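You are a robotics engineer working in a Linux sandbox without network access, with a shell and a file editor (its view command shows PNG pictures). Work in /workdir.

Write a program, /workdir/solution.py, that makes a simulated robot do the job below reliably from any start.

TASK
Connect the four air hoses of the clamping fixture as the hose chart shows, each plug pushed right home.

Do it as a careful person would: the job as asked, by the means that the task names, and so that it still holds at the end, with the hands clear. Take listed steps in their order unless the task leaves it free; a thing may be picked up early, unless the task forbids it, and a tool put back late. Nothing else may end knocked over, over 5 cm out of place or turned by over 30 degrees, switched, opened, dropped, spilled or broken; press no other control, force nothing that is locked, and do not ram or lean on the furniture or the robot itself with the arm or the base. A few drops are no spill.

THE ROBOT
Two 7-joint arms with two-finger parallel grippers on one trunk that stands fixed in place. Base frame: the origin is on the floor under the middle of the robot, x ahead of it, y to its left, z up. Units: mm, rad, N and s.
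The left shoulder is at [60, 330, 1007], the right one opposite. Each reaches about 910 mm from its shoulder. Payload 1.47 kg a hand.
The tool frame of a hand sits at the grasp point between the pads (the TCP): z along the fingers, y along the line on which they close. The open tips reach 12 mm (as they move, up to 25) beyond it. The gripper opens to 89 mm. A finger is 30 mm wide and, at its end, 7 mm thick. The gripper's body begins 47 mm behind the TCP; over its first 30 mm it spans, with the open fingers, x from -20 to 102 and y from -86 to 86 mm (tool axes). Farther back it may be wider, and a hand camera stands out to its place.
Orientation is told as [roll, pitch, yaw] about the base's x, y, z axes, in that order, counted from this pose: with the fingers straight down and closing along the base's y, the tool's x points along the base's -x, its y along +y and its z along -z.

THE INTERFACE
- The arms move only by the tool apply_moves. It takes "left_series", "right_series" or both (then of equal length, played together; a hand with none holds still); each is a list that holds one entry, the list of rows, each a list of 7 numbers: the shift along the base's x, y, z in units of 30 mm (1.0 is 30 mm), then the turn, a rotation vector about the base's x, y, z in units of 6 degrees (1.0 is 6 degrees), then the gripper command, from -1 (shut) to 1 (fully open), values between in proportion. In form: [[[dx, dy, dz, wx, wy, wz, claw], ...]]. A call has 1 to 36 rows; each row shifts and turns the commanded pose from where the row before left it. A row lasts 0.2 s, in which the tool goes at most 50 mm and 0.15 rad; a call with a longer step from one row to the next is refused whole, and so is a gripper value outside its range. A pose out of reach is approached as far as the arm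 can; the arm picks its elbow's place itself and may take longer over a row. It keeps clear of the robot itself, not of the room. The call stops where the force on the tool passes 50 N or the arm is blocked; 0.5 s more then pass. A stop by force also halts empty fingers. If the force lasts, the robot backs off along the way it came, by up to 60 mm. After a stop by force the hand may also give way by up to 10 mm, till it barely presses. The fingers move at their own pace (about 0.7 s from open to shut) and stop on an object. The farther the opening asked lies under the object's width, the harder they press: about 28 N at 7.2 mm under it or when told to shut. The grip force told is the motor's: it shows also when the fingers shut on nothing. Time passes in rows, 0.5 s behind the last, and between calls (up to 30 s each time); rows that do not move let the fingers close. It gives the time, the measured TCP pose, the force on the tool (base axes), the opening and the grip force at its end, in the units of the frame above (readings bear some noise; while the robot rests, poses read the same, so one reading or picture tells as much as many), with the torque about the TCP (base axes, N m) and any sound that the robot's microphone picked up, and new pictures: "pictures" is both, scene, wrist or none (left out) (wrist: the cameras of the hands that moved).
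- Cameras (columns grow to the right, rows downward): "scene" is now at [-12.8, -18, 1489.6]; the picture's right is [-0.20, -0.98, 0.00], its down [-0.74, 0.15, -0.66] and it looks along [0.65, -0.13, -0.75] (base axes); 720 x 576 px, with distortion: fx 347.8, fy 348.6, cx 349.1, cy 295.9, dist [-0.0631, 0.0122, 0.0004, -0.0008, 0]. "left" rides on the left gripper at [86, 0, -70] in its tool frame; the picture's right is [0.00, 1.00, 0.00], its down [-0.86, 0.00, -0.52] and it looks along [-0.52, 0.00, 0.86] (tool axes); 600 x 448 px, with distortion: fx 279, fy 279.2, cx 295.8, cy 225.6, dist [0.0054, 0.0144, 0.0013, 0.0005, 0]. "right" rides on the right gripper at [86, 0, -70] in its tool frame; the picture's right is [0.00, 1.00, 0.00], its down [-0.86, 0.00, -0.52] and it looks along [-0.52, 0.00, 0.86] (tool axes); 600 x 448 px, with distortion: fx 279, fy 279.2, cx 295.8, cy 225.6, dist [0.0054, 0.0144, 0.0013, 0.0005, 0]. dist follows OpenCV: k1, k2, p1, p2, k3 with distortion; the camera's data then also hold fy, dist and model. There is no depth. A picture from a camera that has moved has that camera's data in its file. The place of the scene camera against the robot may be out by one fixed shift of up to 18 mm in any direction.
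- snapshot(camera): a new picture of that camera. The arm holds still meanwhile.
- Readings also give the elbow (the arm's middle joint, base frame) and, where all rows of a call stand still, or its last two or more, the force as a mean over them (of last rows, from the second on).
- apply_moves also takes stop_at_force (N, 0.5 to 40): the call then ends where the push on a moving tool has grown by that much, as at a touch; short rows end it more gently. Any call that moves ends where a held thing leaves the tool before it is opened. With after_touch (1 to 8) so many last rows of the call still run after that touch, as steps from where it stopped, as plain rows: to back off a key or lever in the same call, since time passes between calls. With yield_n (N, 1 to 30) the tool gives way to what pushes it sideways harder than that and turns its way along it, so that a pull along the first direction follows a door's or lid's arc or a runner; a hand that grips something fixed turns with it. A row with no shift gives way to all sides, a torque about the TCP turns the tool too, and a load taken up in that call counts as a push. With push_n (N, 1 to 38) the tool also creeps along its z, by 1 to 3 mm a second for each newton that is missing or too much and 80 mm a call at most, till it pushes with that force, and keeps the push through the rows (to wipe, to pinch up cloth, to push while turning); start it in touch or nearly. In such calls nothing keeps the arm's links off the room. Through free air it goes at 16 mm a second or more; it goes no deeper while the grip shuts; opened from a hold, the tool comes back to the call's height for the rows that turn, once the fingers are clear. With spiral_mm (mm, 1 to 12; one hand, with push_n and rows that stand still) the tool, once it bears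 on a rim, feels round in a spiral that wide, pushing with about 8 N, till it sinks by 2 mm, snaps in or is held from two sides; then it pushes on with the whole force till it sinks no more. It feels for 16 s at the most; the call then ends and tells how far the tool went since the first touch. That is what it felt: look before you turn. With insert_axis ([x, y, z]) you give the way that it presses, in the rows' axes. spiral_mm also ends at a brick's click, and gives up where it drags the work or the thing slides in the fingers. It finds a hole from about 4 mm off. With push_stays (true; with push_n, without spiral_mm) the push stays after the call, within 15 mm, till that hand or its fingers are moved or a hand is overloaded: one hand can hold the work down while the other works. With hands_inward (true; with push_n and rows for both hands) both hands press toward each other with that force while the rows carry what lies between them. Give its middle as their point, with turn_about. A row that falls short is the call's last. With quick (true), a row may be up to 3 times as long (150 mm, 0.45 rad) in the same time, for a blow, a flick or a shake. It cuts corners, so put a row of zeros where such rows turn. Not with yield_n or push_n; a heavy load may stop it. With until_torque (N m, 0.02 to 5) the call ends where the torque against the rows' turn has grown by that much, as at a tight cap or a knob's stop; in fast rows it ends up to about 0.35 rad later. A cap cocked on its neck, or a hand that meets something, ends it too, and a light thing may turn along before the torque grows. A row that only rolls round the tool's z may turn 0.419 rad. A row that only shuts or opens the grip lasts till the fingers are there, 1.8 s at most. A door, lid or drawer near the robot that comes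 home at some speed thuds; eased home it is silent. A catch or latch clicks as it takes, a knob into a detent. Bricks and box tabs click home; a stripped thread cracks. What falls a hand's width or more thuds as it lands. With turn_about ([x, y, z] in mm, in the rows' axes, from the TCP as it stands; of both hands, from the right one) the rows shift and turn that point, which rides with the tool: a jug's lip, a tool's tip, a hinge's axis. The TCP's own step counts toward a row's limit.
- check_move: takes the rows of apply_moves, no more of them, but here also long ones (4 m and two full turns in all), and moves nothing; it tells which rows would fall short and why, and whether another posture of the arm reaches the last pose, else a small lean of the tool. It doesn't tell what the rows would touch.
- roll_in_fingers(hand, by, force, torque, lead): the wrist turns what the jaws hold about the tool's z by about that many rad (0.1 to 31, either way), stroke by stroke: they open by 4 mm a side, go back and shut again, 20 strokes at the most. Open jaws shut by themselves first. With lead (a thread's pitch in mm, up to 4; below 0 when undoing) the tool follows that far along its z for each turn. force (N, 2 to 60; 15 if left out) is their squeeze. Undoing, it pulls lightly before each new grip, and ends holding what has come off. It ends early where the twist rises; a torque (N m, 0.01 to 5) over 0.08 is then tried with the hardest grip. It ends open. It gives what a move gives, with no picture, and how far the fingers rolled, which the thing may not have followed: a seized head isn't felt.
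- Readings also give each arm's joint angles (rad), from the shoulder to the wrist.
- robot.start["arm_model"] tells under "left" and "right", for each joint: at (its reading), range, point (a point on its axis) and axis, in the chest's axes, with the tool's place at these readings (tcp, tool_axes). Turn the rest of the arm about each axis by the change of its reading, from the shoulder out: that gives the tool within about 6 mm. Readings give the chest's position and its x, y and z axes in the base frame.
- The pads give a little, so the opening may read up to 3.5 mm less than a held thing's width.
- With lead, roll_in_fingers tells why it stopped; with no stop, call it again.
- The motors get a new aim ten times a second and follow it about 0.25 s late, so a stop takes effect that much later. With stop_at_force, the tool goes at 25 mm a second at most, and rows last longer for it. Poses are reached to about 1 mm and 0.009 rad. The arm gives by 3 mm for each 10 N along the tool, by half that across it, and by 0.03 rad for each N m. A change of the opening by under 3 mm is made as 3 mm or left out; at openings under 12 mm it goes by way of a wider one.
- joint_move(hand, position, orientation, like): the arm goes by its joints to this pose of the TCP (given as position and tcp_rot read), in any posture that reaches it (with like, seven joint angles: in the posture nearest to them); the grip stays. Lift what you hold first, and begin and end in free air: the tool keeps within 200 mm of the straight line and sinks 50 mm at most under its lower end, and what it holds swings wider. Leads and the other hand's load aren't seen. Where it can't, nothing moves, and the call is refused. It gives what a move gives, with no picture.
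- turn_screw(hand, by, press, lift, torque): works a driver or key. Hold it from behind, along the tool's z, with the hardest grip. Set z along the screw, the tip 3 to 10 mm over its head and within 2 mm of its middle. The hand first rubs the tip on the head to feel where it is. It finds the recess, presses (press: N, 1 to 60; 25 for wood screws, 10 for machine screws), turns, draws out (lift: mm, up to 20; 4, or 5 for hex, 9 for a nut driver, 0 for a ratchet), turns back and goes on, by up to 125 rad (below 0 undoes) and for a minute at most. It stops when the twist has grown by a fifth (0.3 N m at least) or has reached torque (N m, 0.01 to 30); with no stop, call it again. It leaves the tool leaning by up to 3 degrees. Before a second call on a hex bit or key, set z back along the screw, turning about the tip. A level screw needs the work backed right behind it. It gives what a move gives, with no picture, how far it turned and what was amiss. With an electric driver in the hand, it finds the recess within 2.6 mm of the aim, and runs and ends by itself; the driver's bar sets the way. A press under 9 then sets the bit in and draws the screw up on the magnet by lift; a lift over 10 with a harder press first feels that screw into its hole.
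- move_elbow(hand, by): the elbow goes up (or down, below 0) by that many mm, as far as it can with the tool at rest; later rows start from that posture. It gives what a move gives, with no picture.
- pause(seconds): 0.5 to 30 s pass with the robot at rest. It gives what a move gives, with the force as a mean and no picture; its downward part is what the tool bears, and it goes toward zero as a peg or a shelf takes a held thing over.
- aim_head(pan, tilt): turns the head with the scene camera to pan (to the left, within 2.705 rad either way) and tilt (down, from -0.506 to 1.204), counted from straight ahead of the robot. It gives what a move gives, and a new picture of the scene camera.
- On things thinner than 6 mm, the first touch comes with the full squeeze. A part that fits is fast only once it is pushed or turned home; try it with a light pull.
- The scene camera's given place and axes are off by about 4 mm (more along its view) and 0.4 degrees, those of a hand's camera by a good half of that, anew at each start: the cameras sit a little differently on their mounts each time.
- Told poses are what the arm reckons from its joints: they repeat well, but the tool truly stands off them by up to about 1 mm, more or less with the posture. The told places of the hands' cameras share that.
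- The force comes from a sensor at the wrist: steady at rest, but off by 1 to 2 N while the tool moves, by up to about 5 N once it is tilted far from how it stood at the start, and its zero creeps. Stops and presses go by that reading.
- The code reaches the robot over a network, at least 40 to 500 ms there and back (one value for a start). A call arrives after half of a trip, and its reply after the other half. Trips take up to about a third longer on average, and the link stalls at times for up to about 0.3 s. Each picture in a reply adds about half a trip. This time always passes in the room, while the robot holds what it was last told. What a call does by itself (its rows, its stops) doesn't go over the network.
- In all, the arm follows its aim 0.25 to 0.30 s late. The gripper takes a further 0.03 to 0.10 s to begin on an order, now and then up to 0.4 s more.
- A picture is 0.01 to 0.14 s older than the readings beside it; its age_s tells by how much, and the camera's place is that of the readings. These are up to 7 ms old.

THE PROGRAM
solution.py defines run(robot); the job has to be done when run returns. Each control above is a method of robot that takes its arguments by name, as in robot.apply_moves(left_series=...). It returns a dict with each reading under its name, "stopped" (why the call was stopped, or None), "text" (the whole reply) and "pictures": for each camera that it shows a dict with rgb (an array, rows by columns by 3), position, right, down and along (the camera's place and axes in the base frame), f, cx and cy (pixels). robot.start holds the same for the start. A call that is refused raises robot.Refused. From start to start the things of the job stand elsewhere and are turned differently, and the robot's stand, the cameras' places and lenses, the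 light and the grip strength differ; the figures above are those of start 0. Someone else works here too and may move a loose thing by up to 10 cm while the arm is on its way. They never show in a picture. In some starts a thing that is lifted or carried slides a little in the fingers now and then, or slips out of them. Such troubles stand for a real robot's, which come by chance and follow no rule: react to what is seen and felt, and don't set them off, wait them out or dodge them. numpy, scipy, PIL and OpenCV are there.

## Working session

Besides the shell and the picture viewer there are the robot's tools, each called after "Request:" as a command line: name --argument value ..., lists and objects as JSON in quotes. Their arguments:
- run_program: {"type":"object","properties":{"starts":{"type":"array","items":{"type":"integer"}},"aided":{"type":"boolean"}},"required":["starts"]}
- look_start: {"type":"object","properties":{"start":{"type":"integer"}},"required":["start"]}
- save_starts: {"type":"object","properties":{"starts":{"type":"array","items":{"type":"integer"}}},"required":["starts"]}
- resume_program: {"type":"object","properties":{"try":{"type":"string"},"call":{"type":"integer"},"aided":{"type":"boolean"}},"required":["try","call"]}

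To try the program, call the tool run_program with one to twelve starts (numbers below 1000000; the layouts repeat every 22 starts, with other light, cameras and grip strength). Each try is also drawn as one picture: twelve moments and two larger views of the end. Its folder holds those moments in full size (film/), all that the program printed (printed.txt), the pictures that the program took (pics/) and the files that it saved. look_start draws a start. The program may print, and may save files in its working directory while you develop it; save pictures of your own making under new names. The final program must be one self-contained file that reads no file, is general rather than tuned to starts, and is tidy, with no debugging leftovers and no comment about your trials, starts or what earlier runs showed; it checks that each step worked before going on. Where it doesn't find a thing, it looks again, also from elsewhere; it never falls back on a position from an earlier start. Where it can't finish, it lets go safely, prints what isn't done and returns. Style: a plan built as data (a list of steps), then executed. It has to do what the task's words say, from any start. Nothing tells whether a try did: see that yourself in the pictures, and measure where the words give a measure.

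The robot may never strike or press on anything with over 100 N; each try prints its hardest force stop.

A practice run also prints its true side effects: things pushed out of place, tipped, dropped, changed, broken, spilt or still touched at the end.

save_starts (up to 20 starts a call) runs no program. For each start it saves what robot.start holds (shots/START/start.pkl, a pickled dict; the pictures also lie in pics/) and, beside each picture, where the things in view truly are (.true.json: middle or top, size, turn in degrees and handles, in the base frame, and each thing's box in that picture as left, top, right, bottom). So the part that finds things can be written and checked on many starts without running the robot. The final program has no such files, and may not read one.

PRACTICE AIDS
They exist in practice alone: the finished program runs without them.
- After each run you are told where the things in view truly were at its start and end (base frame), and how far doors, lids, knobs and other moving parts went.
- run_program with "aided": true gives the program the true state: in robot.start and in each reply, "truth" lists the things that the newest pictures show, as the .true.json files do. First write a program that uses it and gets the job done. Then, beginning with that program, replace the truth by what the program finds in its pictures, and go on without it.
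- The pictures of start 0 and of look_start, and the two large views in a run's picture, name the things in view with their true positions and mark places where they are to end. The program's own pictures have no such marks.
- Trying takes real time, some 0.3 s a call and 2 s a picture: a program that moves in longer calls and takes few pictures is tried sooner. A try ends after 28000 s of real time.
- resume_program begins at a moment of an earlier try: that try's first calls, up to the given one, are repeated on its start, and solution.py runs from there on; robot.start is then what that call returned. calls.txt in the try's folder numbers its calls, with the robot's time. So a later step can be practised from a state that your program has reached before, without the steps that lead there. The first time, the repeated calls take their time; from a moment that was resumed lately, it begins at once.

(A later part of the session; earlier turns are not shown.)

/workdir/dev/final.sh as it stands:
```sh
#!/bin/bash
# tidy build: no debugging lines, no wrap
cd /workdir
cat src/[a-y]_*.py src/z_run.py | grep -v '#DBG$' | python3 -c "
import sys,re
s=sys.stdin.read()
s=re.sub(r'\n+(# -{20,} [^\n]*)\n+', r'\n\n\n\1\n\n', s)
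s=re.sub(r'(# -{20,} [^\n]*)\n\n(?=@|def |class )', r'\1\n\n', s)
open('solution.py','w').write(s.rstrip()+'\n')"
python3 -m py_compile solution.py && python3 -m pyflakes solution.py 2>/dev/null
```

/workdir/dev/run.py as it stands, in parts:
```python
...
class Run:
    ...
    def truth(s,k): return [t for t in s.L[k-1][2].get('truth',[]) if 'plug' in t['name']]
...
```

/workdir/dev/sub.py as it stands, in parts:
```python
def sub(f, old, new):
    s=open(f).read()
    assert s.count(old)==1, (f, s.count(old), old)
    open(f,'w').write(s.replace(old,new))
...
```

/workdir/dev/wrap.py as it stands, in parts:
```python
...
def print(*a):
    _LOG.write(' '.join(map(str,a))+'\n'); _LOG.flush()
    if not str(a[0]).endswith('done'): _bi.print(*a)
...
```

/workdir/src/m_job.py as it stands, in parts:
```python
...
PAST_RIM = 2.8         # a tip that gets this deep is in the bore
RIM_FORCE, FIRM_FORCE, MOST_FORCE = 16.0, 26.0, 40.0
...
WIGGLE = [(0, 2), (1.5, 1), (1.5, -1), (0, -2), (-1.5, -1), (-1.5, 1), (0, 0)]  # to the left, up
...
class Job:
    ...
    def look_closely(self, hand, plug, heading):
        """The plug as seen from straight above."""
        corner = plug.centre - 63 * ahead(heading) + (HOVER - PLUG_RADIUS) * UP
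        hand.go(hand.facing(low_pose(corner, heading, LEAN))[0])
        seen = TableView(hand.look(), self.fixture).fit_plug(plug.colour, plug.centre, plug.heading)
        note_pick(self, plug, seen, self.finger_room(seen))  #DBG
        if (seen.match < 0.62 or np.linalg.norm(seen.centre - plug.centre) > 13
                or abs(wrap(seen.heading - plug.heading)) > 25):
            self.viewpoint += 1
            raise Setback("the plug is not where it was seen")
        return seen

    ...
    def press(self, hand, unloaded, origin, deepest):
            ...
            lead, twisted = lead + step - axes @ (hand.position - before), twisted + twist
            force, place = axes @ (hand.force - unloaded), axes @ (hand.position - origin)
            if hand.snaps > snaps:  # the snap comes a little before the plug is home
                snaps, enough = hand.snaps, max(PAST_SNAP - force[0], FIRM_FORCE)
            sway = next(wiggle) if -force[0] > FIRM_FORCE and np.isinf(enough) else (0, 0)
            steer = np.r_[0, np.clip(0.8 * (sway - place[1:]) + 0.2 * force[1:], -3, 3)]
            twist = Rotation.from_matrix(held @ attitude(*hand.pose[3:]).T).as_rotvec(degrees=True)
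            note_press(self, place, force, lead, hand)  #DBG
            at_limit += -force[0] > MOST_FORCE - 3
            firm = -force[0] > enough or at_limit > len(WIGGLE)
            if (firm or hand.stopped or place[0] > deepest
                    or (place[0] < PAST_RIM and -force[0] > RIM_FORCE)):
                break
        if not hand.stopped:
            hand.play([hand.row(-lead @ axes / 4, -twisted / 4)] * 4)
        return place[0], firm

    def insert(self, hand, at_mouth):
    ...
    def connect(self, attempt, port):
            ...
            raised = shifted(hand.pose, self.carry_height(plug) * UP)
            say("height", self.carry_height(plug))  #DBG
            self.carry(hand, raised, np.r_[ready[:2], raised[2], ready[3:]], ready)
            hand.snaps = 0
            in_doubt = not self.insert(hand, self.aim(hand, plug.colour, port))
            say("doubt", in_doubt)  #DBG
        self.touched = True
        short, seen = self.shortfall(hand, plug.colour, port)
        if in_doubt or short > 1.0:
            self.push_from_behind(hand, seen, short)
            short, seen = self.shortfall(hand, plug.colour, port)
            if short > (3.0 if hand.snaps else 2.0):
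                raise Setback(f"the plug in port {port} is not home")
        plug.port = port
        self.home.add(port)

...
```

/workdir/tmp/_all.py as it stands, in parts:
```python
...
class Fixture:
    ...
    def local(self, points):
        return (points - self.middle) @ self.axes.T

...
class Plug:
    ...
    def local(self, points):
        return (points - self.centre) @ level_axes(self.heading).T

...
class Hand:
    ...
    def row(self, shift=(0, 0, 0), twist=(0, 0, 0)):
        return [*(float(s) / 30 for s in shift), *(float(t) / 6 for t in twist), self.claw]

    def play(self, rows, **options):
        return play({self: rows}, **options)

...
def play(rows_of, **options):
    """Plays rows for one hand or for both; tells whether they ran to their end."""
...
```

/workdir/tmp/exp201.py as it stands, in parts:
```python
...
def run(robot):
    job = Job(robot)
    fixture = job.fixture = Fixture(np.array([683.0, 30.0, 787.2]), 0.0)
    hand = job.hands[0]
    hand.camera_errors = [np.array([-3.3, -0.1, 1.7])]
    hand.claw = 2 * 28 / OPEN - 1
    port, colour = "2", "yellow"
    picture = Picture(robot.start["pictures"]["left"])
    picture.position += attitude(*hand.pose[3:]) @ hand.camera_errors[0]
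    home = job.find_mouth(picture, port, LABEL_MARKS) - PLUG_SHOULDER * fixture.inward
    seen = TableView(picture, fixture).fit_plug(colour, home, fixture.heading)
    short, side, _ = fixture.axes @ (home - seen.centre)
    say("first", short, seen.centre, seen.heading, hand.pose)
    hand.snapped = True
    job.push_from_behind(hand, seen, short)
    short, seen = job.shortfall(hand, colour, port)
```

```bash
cd /workdir; awk -F'[][]' '($2>=645&&$2<=685)||($2>=730&&$2<=772)' runs/046_start175/dbg.txt | cut -c1-170
```

```text
  [645]      press [11.7  0.3  0.7] [-27.6  -1.8  -5.2] [16.6  3.5 11.8] ([620.0, 292.0, 788.0], 86)  
  [646]      press [13.4  0.2  1. ] [-29.2  -2.3  -3.4] [16.9  4.6 10.5] ([620.0, 292.0, 788.0], 86)  
  [647]      press [15.1  0.2  0.7] [-30.8  -1.5   0.4] [17.2  4.5  9.1] ([621.0, 292.0, 788.0], 86)  
  [648]      press [17.8  0.4  0.4] [-30.6  -0.7  -0.9] [16.5  3.1  9.1] ([623.0, 292.0, 788.0], 87)  
  [649]      press [17.9  0.3  0.5] [-33.9   0.6  -0.6] [18.4  1.9 10.4] ([623.0, 292.0, 788.0], 87)  
  [650]      press [18.   0.3  0.6] [-36.1   2.    0.9] [20.3  2.  10.9] ([623.0, 292.0, 788.0], 87)  
  [651]      press [18.   0.3  0.6] [-34.9   1.    0. ] [22.3  2.3 13.3] ([623.0, 292.0, 788.0], 87)  
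  [652]      press [18.   0.3  0.6] [-34.2  -0.2  -0.9] [24.3  3.7 14.8] ([623.0, 292.0, 788.0], 87)  
  [653]      press [17.9  0.4  0.4] [-36.2  -1.1   2. ] [26.4  4.8 14.8] ([623.0, 292.0, 788.0], 87)  
  [654]      press [17.9  0.3  0.4] [-40.8   0.8   7. ] [28.4  4.6 14.4] ([623.0, 292.0, 788.0], 87)  
  [655]      press [17.9  0.3  0.4] [-39.7   1.8   5.6] [28.4  3.3 14.7] ([623.0, 292.0, 788.0], 87)  
  [656]      press [18.   0.3  0.5] [-38.3   2.4   3.7] [28.5  2.3 16.3] ([623.0, 292.0, 788.0], 87)  
  [657]      press [18.   0.3  0.5] [-38.4   2.7   3.5] [29.5  2.6 17.2] ([623.0, 292.0, 788.0], 87)  
  [658]      press [18.   0.3  0.6] [-36.7   2.9   1.5] [30.5  2.9 19.6] ([623.0, 292.0, 788.0], 87)  
  [659] STOPPED stopped in row 4 (left hand): the arm was blocked (hand on something outside); the commanded pose is now the measured one
  [659]      press [17.9  0.3  0.5] [-37.2   1.2   2.3] [32.6  4.6 21.6] ([623.0, 292.0, 788.0], 87)  stopped in row 4 (left hand): the arm was blocked (hand on something
  [659] doubt True
  [663] mouth A -1.71 0.83 0.89
  [663] short 0.96 0.09 0.91 ([623.0, 292.0, 787.0], 88)
  [669]      press [ 3.3  0.  -0.3] [-2.2 -0.1  0.5] [ 1.5 -0.   0.3] ([623.0, 292.0, 787.0], 92)  
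  [670]      press [ 3.9  0.1 -0.6] [-3.9 -0.1  0.4] [ 2.9 -0.1  0.9] ([623.0, 292.0, 787.0], 92)  
  [671]      press [ 5.1  0.2 -1.2] [-5.7  0.3 -0.1] [ 3.7 -0.3  2.1] ([623.0, 292.0, 787.0], 92)  
  [672]      press [ 5.6 -0.1 -0.8] [-7.   0.3 -2.1] [ 5.2 -0.3  3.8] ([623.0, 292.0, 787.0], 92)  
  [673]      press [ 6.4 -0.1 -0.5] [-9.1  0.4 -2.7] [ 6.4 -0.3  5.2] ([623.0, 292.0, 787.0], 92)  
  [674]      press [ 8.6 -0.1  0.9] [-9.3  0.7 -3.4] [ 6.2 -0.2  5.3] ([623.0, 292.0, 787.0], 91)  
  [675]      press [ 8.8 -0.1  0.9] [-13.    0.8  -1.4] [ 8.  -0.   5.6] ([623.0, 292.0, 787.0], 91)  
  [676]      press [8.9 1.2 0.4] [-16.5   0.8  -1.5] [ 9.9 -1.1  6.4] ([623.0, 292.0, 787.0], 91)  
  [677]      press [9.1 1.2 0.3] [-20.9   2.9  -0.5] [11.7 -2.1  7.2] ([623.0, 292.0, 787.0], 92)  
  [678]      press [9.2 1.3 0.3] [-25.    4.2   0.2] [13.6 -3.   8.1] ([623.0, 292.0, 787.0], 92)  
  [679]      press [9.2 1.3 0.3] [-28.7   5.    0.4] [15.6 -3.6  9.1] ([623.0, 292.0, 787.0], 92)  
  [680]      press [9.4 1.2 0.5] [-30.5   5.8  -2.8] [17.4 -4.  11.5] ([623.0, 292.0, 787.0], 91)  
  [681]      press [10.7  1.   0.9] [-30.6   3.8  -4.3] [18.1 -2.9 12.3] ([625.0, 292.0, 787.0], 90) SNAP 
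  [682] STOPPED stopped in row 4 (left hand): the held thing left the tool; the commanded pose is now the measured one
  [730] enter 0 0 4.79 [-1.4 -0.3  0.1] ([614.0, 8.0, 787.0], 90)
  [731]      press [ 5.   0.2 -0.5] [-4.7  0.8  0.3] [ 1.8  0.1 -0.1] ([614.0, 8.0, 787.0], 90)  
  [732]      press [ 5.6 -0.1 -0.4] [-8.4  1.5  1.6] [3.2 0.4 0.3] ([615.0, 8.0, 787.0], 90)  
  [733]      press [ 6.2  0.4 -1. ] [-11.4   1.5   1.2] [4.6 0.5 1.7] ([615.0, 8.0, 787.0], 90)  
  [734]      press [ 9.2  0.2 -0.8] [-7.2 -0.1 -2.6] [3.6 0.8 3.2] ([618.0, 8.0, 787.0], 90)  
  [735]      press [ 9.7  0.3 -0.3] [-9.2  0.5 -3.1] [5.1 0.9 4.6] ([619.0, 8.0, 787.0], 90)  
  [736]      press [ 9.8  0.2 -0.1] [-11.9   0.7  -4.5] [7.  1.2 5.9] ([619.0, 8.0, 787.0], 90)  
  [737]      press [10.2  0.4 -0.2] [-14.9   1.4  -4.1] [8.6 1.4 6.8] ([619.0, 8.0, 787.0], 90)  
  [738]      press [10.8  0.   0.4] [-17.5   1.   -3.6] [10.   2.   7.2] ([619.0, 8.0, 787.0], 89)  
  [739]      press [11.3  0.   0.5] [-21.3   1.3  -2.2] [11.5  2.5  7.5] ([620.0, 8.0, 787.0], 89)  
  [740]      press [11.9  0.1  1.2] [-24.3   1.5  -1.8] [12.9  3.1  7.2] ([620.0, 8.0, 788.0], 87)  
  [741]      press [12.6  0.3  1.5] [-26.6   1.5  -0.1] [14.2  3.6  6.7] ([621.0, 8.0, 788.0], 87)  
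  [742]      press [15.   0.5  1.8] [-27.    1.3  -1.1] [13.8  4.   7.8] ([621.0, 8.0, 788.0], 86)  
  [743]      press [15.6  0.5  1.9] [-27.7  -0.5  -1.4] [15.2  5.7  7.9] ([621.0, 8.0, 788.0], 86)  
  [744]      press [17.2  0.6  1.8] [-30.2  -0.2   1.5] [15.6  7.1  6.5] ([621.0, 8.0, 788.0], 86)  
  [745]      press [20.2  0.4  0.8] [-28.3  -1.4   1.2] [14.6  7.7  5.6] ([623.0, 8.0, 788.0], 88)  
  [746] doubt True
  [750] mouth 3 -1.38 0.90 0.91
  [750] short 1.20 0.12 0.98 ([623.0, 8.0, 787.0], 88)
  [754] STOPPED stopped in row 2 (left hand): the held thing left the tool; the commanded pose is now the measured one
  [757]      press [ 4.7  0.3 -0.1] [ 0.2 -0.1 -0.4] [ 0.1 -0.3  0.1] ([623.0, 8.0, 787.0], 89)  
  [758]      press [ 7.   0.  -0.2] [-0.1  0.4 -0.6] [-0.2 -0.3  0.2] ([623.0, 8.0, 787.0], 90)  
  [759]      press [ 8.8  0.  -0.2] [ 0.1  0.2 -0.6] [ 0.  -0.2  0.2] ([623.0, 8.0, 787.0], 90)  
  [760]      press [ 9.8  0.2 -0.3] [-2.2  0.3 -0. ] [ 1.  -0.4  0.4] ([623.0, 8.0, 787.0], 90)  
  [761]      press [10.1 -0.5 -1.4] [-5.5  1.4  0.1] [2.7 0.2 1.7] ([623.0, 8.0, 786.0], 92)  
  [762]      press [10.3 -0.5 -1.4] [-7.9  1.2 -1. ] [4.5 0.9 2.8] ([623.0, 8.0, 786.0], 92)  
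  [763]      press [10.3 -0.5 -0.9] [-10.4   0.6  -2.3] [6.5 1.9 4.5] ([623.0, 8.0, 787.0], 91)  
  [764]      press [10.   0.  -0.6] [-13.7   0.1  -2.5] [8.8 2.5 5.9] ([623.0, 8.0, 787.0], 90) SNAP 
  [765]      press [10.4  0.   0.4] [-16.9   0.5  -2.6] [10.4  3.1  6.2] ([624.0, 8.0, 787.0], 89) SNAP 
  [766]      press [11.6 -0.2  0.3] [-18.6   0.4  -2.4] [11.2  4.   6.6] ([625.0, 8.0, 787.0], 89) SNAP 
  [767]      press [11.7 -0.4 -0.2] [-22.3   0.2  -1.9] [13.1  5.1  7.6] ([625.0, 8.0, 787.0], 90) SNAP 
  [768]      press [11.7 -0.3 -0.2] [-24.2  -1.8  -3.3] [15.1  6.2  8.5] ([625.0, 8.0, 787.0], 90) SNAP 
  [769]      press [11.8 -0.3 -0.1] [-29.   -0.7  -1.5] [17.   6.9  9.1] ([625.0, 8.0, 787.0], 90) SNAP 
```

```bash
cd /workdir; time N=2 timeout 560 python3 tmp/t3.py runs/046_start171 runs/046_start175 runs/046_start165 runs/036_start101 runs/036_start123 runs/036_start93 2>&1 | cut -c1-230
```

```text
046_start165 142 
   new b (-183,122,89):88-(-191,-316,-91):98 c71 | b (-233,-105,-99):97-(-88,309,69):97 c77 | y (-92,-225,-64):96-(-142,205,94):76 c48 | y (-66,-402,-65):94-4:93 c68
   old b (-183,122,89):88-(-191,-316,-91):98 c71 | b (-233,-105,-99):97-(-88,309,69):97 c77 | y (-92,-224,-64):96-(-144,168,94):67 c39 | y (-66,-402,-65):95-4:93 c69
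94 surveys, not plain 3
real	6m8.355s
user	11m59.539s
sys	0m3.260s
```

```bash
cd /workdir; python3 - <<'E'
exec(open('/workdir/dev/run.py').read())
R=Run('runs/046_start165'); print([(t['name'][0],R.f.local(np.array(t['centre']))[:2].round()) for t in R.truth(142)])
E
python3 - <<'E'
exec(open('/workdir/dev/sub.py').read())
sub(m,'''            at_limit += -force[0] > MOST_FORCE - 3
            firm = -force[0] > enough or at_limit > len(WIGGLE)
            if (firm or hand.stopped or place[0] > deepest
                    or (place[0] < PAST_RIM and -force[0] > RIM_FORCE)):
                break
        if not hand.stopped:
            hand.play([hand.row(-lead @ axes / 4, -twisted / 4)] * 4)
        return place[0], firm
''','''            if hand.stopped:
                return place[0], -force[0] > min(enough, MOST_FORCE - 8)
            at_limit += -force[0] > MOST_FORCE - 3
            firm = -force[0] > enough or at_limit > len(WIGGLE)
            if firm or place[0] > deepest or (place[0] < PAST_RIM and -force[0] > RIM_FORCE):
                break
        hand.play([hand.row(-lead @ axes / 4, -twisted / 4)] * 4)
        return place[0], firm
''')
sub(m,'if in_doubt or short > 1.0:','if in_doubt or short > 0.6:')
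sub(m,'if (seen.match < 0.62 or np.linalg.norm','if (seen.match < 0.5 or np.linalg.norm')
E
sed -i 's/hand.snapped = True/hand.snaps = 1/' tmp/exp201.py; dev/build.sh tmp/exp201.py; sed -n '/def press/,/def check/p' src/m_job.py | grep -v '#DBG'; grep -h "STOPPED" runs/04[6-9]*/dbg.txt runs/036*/dbg.txt | sed 's/.*hand): //' | cut -c1-60 | sort | uniq -c; grep -h "press.*blocked" runs/*/dbg.txt | cut -c1-90 | tail
```

```text
[('b', array([-90., 308.])), ('b', array([-236., -107.])), ('y', array([-142.,  203.])), ('y', array([ -95., -226.])), ('b', array([-186.,  122.])), ('b', array([-194., -318.])), ('y', array([ -8., -66.])), ('y', array([ -69., -402.]))]
    def press(self, hand, unloaded, origin, deepest):
        """Pushes along the line through origin till the plug has snapped in and bears a firm push.

        The arm gives way under the load, so each stride also steers it back onto that line.
        Tells how deep the hand got, and whether it came to that firm push or to the hardest one.
        """
        axes, held = self.fixture.axes, attitude(*hand.pose[3:])
        lead, steer, twist, twisted, force = np.zeros((5, 3))
        wiggle, at_limit, snaps, enough = cycle(WIGGLE), 0, hand.snaps, np.inf
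        for _ in range(60):
            stride = np.clip(0.6 * (MOST_FORCE + force[0]), 0, 2)
            step = stride * (lead / lead[0] if lead[0] > 3 else np.array([1.0, 0, 0])) + steer
            before = hand.position
            hand.play([hand.row(step @ axes / 2, twist / 2)] * 2 + [hand.row()] * 2)
            lead, twisted = lead + step - axes @ (hand.position - before), twisted + twist
            force, place = axes @ (hand.force - unloaded), axes @ (hand.position - origin)
            if hand.snaps > snaps:  # the snap comes a little before the plug is home
                snaps, enough = hand.snaps, max(PAST_SNAP - force[0], FIRM_FORCE)
            sway = next(wiggle) if -force[0] > FIRM_FORCE and np.isinf(enough) else (0, 0)
            steer = np.r_[0, np.clip(0.8 * (sway - place[1:]) + 0.2 * force[1:], -3, 3)]
            twist = Rotation.from_matrix(held @ attitude(*hand.pose[3:]).T).as_rotvec(degrees=True)
            if hand.stopped:
                return place[0], -force[0] > min(enough, MOST_FORCE - 8)
            at_limit += -force[0] > MOST_FORCE - 3
            firm = -force[0] > enough or at_limit > len(WIGGLE)
            if firm or place[0] > deepest or (place[0] < PAST_RIM and -force[0] > RIM_FORCE):
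                break
        hand.play([hand.row(-lead @ axes / 4, -twisted / 4)] * 4)
        return place[0], firm

    def insert(self, hand, at_mouth):
        """Feels for the bore round the aim and pushes the plug in; tells if it sits there firmly."""
        inward, left = self.fixture.inward, self.fixture.left

        def depth():
            return (hand.position - at_mouth[:3]) @ inward

        for side, rise in BORE_SEARCH:
            line = shifted(at_mouth, side * left + rise * UP)
            drawn_back = shifted(hand.pose, -max(depth() + 5, 0) * inward)
            hand.move(drawn_back, shifted(line, -5 * inward), stride=8)
            hand.go(shifted(line, -4 * inward))
            hand.settle()
            if hand.gap < 13:
                raise Setback("the plug slipped out of the fingers")
            unloaded = hand.force
            hand.move(shifted(line, PLUG_ENTRY * inward), stride=1.2, stop_at_force=8)
            reached, firm = self.press(hand, unloaded, at_mouth[:3], PLUG_ENTRY + 5)
            if hand.snaps or reached > 6.5:
                return firm and hand.snaps > 0
            if reached > PAST_RIM:
                raise Setback("the plug jams in the mouth of the port")
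        raise Setback("the plug does not find the bore")

    def shortfall(self, hand, colour, port):
        """Lets go and looks from above how far the plug stands out of its home place."""
        fixture = self.fixture
        hand.set_gap(28)
        self.lift_off(hand)
        hand.go(shifted(self.port_pose(port, 70), 50 * UP))
        picture = hand.look()
        home = self.find_mouth(picture, port, LABEL_MARKS) - PLUG_SHOULDER * fixture.inward
        seen = TableView(picture, fixture).fit_plug(colour, home, fixture.heading)
        short, side, _ = fixture.axes @ (home - seen.centre)
        if seen.match < (0.45 if hand.snaps else 0.6) or abs(side) > 4 or short > 12:
            raise Setback(f"the plug did not stay in port {port}")
        return short, seen

    def push_from_behind(self, hand, plug, short):
        """Presses a plug home by the back of its sleeve, the fingers round the hose."""
        pose = low_pose(plug.point(PLUG_REAR - 34) - 18 * UP, self.fixture.heading, 12)
        hand.set_gap(26)
        hand.go(shifted(pose, 60 * UP))
        if not any(hand.move(pose, stride=5, stop_at_force=10) for _ in range(2)):
            raise Setback("the fingers don't get behind the plug")
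        hand.set_gap(7)
        hand.settle()
        unloaded, origin = hand.force, hand.position - PAST_RIM * self.fixture.inward
        for _ in range(3):  # a hose that slides out of the fingers halts the push
            if self.press(hand, unloaded, origin, PAST_RIM + short + 15)[1]:
                return
        raise Setback("the push from behind did not bear on the plug")

    def connect(self, attempt, port):
        """Puts the right plug into a port and sees that it is home."""
        plug = self.fetch(port)
        if plug.port and port in self.home:
            return
        self.home.discard(port)
        deepest = self.port_pose(port, -PLUG_ENTRY - 25)
        if plug.port:
            hand = self.choose_hand(deepest)
            if hand is None:
                raise Setback(f"port {port} is out of reach")
            hand.snaps, in_doubt = 0, True
        else:
            hand = self.lies_free(plug) and self.choose_hand(self.grip_pose(plug), deepest)
            if not hand:
                self.make_free(plug, port)
            self.pick(hand, plug, port)
            ready = self.port_pose(port, STAND_OFF)
            ready[2] = hand.position[2] + PORT_HEIGHT - PLUG_RADIUS
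            raised = shifted(hand.pose, self.carry_height(plug) * UP)
            self.carry(hand, raised, np.r_[ready[:2], raised[2], ready[3:]], ready)
            hand.snaps = 0
            in_doubt = not self.insert(hand, self.aim(hand, plug.colour, port))
        self.touched = True
        short, seen = self.shortfall(hand, plug.colour, port)
        if in_doubt or short > 0.6:
            self.push_from_behind(hand, seen, short)
            short, seen = self.shortfall(hand, plug.colour, port)
            if short > (3.0 if hand.snaps else 2.0):
                raise Setback(f"the plug in port {port} is not home")
        plug.port = port
        self.home.add(port)

    def check(self, attempt):
      1 the arm was blocked (hand on something outside); the command
      1 the force on the tool passed its limit at 62 N (the readings
      1 the force on the tool passed its limit at 71 N (the readings
      1 the force on the tool passed its limit at 74 N (the readings
      4 the held thing left the tool; the commanded pose is now the 
  [108]      press [ 9.9 -0.1 -2.1] [-35.6   1.9  -7.5] [29.9  4.9 25.7] ([675.0, -332.0, 
  [659]      press [17.9  0.3  0.5] [-37.2   1.2   2.3] [32.6  4.6 21.6] ([623.0, 292.0, 7
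```

Request:
resume_program --try "runs/048_start201" --call 548 --aided true

```text
start 201: the program ran to its end; ended at 1108 s after 24 calls; force stops 0; side effects: none; picture: runs/051_start201/film.png
truly, at the start (base frame, mm): blue air hose middle [544.0, 81.0, 746.0]; blue hose plug middle [566.0, 293.0, 748.0], turned -166.0 degrees; blue hose plug middle [568.0, -120.0, 748.0], turned 23.0 degrees; yellow air hose middle [579.0, 193.0, 745.0]; yellow hose plug middle [597.0, 412.0, 748.0], turned 172.0 degrees; yellow hose plug middle [584.0, -25.0, 748.0], turned 6.0 degrees; blue air hose middle [518.0, -28.0, 745.0]; blue hose plug middle [486.0, 186.0, 748.0], turned 15.0 degrees; blue hose plug middle [519.0, -248.0, 748.0], turned 179.0 degrees; yellow air hose middle [614.0, -55.0, 743.0]; yellow hose plug middle [645.0, 162.0, 748.0], turned -8.0 degrees; yellow hose plug middle [584.0, -273.0, 748.0], turned 173.0 degrees
truly, at the end (base frame, mm): blue air hose middle [599.0, 106.0, 764.0]; blue hose plug middle [675.0, 195.0, 787.0], turned -86.0 degrees; blue hose plug middle [675.0, 96.0, 787.0], turned 93.0 degrees; yellow air hose middle [590.0, 149.0, 763.0]; yellow hose plug middle [675.0, 52.0, 787.0], turned 93.0 degrees; blue air hose middle [579.0, -46.0, 766.0]; blue hose plug middle [675.0, 9.0, 787.0], turned -93.0 degrees; blue hose plug middle [675.0, -135.0, 787.0], turned -95.0 degrees; yellow air hose middle [611.0, -81.0, 771.0]; yellow hose plug middle [675.0, -35.0, 787.0], turned -88.0 degrees; yellow hose plug middle [675.0, -232.0, 787.0], turned -91.0 degrees; hose chart middle [1003.0, 139.0, 873.0], turned -91.0 degrees
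```

```bash
cd /workdir; cp src_v11/solution_tidy.py solution.py; D=$(ls -d runs/*_start201 | tail -1); cut -c1-200 $D/dbg.txt
```

```text
  [0] mouth 2 -0.69 0.51 0.87
  [0] first 0.92 [673.4  52.7 787.2] 2.94 [571.6  52.  856.6   0.   20.1   0. ]
  [6]      press [3.6 0.2 0. ] [-2.9  0.9  0.1] [ 1.2 -0.2  0. ] ([673.0, 52.0, 787.0], 91) SNAP 
  [7]      press [ 4.5  0.3 -0.7] [-4.1  1.   0.2] [ 2.3 -0.3  0.7] ([673.0, 52.0, 787.0], 91) SNAP 
  [8]      press [ 6.6  0.1 -1. ] [-5.1  0.6  0. ] [ 2.2 -0.1  1.6] ([673.0, 52.0, 787.0], 91) SNAP 
  [9]      press [ 7.9  0.  -0.5] [-5.2  0.7 -0.5] [2.9 0.  1.9] ([673.0, 52.0, 787.0], 91) SNAP 
  [10]      press [ 8.5  1.3 -0.7] [-10.9   2.    0.7] [ 4.3 -1.1  2.4] ([673.0, 52.0, 787.0], 91) SNAP 
  [11]      press [ 8.6  1.1 -0.7] [-14.1   4.5  -0.2] [ 6.2 -2.1  4.2] ([673.0, 52.0, 787.0], 91) SNAP 
  [12]      press [ 8.8  0.8 -0.5] [-18.6   6.1   0.3] [ 8.  -2.4  5.9] ([673.0, 52.0, 787.0], 91) SNAP 
  [13]      press [ 8.8  0.4 -0.5] [-22.1   6.3  -1. ] [10.  -2.   7.9] ([673.0, 51.0, 787.0], 91) SNAP 
  [14]      press [ 8.9  0.4 -0.4] [-24.5   5.7  -2.8] [11.9 -1.5  9.6] ([673.0, 51.0, 787.0], 91) SNAP 
  [15]      press [ 9.   0.6 -0.3] [-28.4   6.3  -2.5] [13.8 -1.1 10.8] ([673.0, 51.0, 787.0], 90) SNAP 
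  [16]      press [ 9.1  0.2 -0.1] [-29.4   5.   -5.7] [15.7 -0.1 13.5] ([673.0, 51.0, 787.0], 90) SNAP 
  [17]      press [9.1 0.3 0. ] [-33.    3.5  -7.2] [17.7  1.8 14.9] ([673.0, 51.0, 787.0], 90) SNAP 
  [18]      press [10.4  1.5  0.4] [-33.2   3.   -6.2] [18.4  2.5 14. ] ([675.0, 52.0, 787.0], 89) SNAP 
  [19]      press [10.6  1.5  0.2] [-39.1   4.4  -4.6] [20.2  2.2 14.1] ([675.0, 52.0, 787.0], 90) SNAP 
  [24] mouth 2 -0.60 0.18 0.87
  [24] short 0.43 0.03 0.91 ([675.0, 52.0, 787.0], 90)
```

```bash
cd /workdir; dev/final.sh; awk 'length>105' solution.py; grep -n "DBG\|say(\|note_\|snapped\b" solution.py; python3 -m pyflakes solution.py 2>/dev/null; mkdir -p src_v12; cp src/*.py src_v12/; cp solution.py src_v12/solution_tidy.py; md5sum solution.py; diff src_v11/solution_tidy.py solution.py | head -90
```

```text
1151:        """Pushes along the line through origin till the plug has snapped in and bears a firm push.
86ff4d6c7af84f27a8ce7d063606b46a  solution.py
337c337,338
<         self.layers = {"yellow": (red - blue - (plain[0] - plain[2]) - 10) * lit,
---
>         glare = np.clip(blue / plain[2], 1, 2.2) ** 1.5  # it washes the yellow out
>         self.layers = {"yellow": (red - blue - (plain[0] - plain[2]) - 10) * lit * glare,
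560c561
<         self.snapped = False
---
>         self.snaps = 0
576c577
<         self.snapped |= "snap" in str(reply.get("heard", ""))
---
>         self.snaps += "snap" in str(reply.get("heard", ""))
705a707
> PAST_SNAP = 5.0        # the force to add after the snap
937c939
<         if (seen.match < 0.62 or np.linalg.norm(seen.centre - plug.centre) > 13
---
>         if (seen.match < 0.5 or np.linalg.norm(seen.centre - plug.centre) > 13
1152c1154
<         Tells how deep the hand got, and whether it came to that firm push.
---
>         Tells how deep the hand got, and whether it came to that firm push or to the hardest one.
1156c1158
<         wiggle, at_limit = cycle(WIGGLE), 0
---
>         wiggle, at_limit, snaps, enough = cycle(WIGGLE), 0, hand.snaps, np.inf
1164c1166,1168
<             sway = next(wiggle) if -force[0] > FIRM_FORCE and not hand.snapped else (0, 0)
---
>             if hand.snaps > snaps:  # the snap comes a little before the plug is home
>                 snaps, enough = hand.snaps, max(PAST_SNAP - force[0], FIRM_FORCE)
>             sway = next(wiggle) if -force[0] > FIRM_FORCE and np.isinf(enough) else (0, 0)
1166a1171,1172
>             if hand.stopped:
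>                 return place[0], -force[0] > min(enough, MOST_FORCE - 8)
1168,1170c1174,1175
<             firm = hand.snapped and -force[0] > FIRM_FORCE
<             if (firm or hand.stopped or place[0] > deepest or at_limit > len(WIGGLE)
<                     or (place[0] < PAST_RIM and -force[0] > RIM_FORCE)):
---
>             firm = -force[0] > enough or at_limit > len(WIGGLE)
>             if firm or place[0] > deepest or (place[0] < PAST_RIM and -force[0] > RIM_FORCE):
1172,1173c1177
<         if not hand.stopped:
<             hand.play([hand.row(-lead @ axes / 4, -twisted / 4)] * 4)
---
>         hand.play([hand.row(-lead @ axes / 4, -twisted / 4)] * 4)
1194,1195c1198,1199
<             if hand.snapped or reached > 6.5:
<                 return firm
---
>             if hand.snaps or reached > 6.5:
>                 return firm and hand.snaps > 0
1210c1214
<         if seen.match < (0.45 if hand.snapped else 0.6) or abs(side) > 4 or short > 12:
---
>         if seen.match < (0.45 if hand.snaps else 0.6) or abs(side) > 4 or short > 12:
1223,1224c1227,1231
<         origin = hand.position - PAST_RIM * self.fixture.inward
<         self.press(hand, hand.force, origin, PAST_RIM + short + 13)
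---
>         unloaded, origin = hand.force, hand.position - PAST_RIM * self.fixture.inward
>         for _ in range(3):  # a hose that slides out of the fingers halts the push
>             if self.press(hand, unloaded, origin, PAST_RIM + short + 15)[1]:
>                 return
>         raise Setback("the push from behind did not bear on the plug")
1237c1244
<             hand.snapped = in_doubt = False
---
>             hand.snaps, in_doubt = 0, True
1247c1254
<             hand.snapped = False
---
>             hand.snaps = 0
1251c1258
<         if in_doubt or short > 1.0:
---
>         if in_doubt or short > 0.6:
1254c1261
<             if short > (3.0 if hand.snapped else 2.0):
---
>             if short > (3.0 if hand.snaps else 2.0):
```

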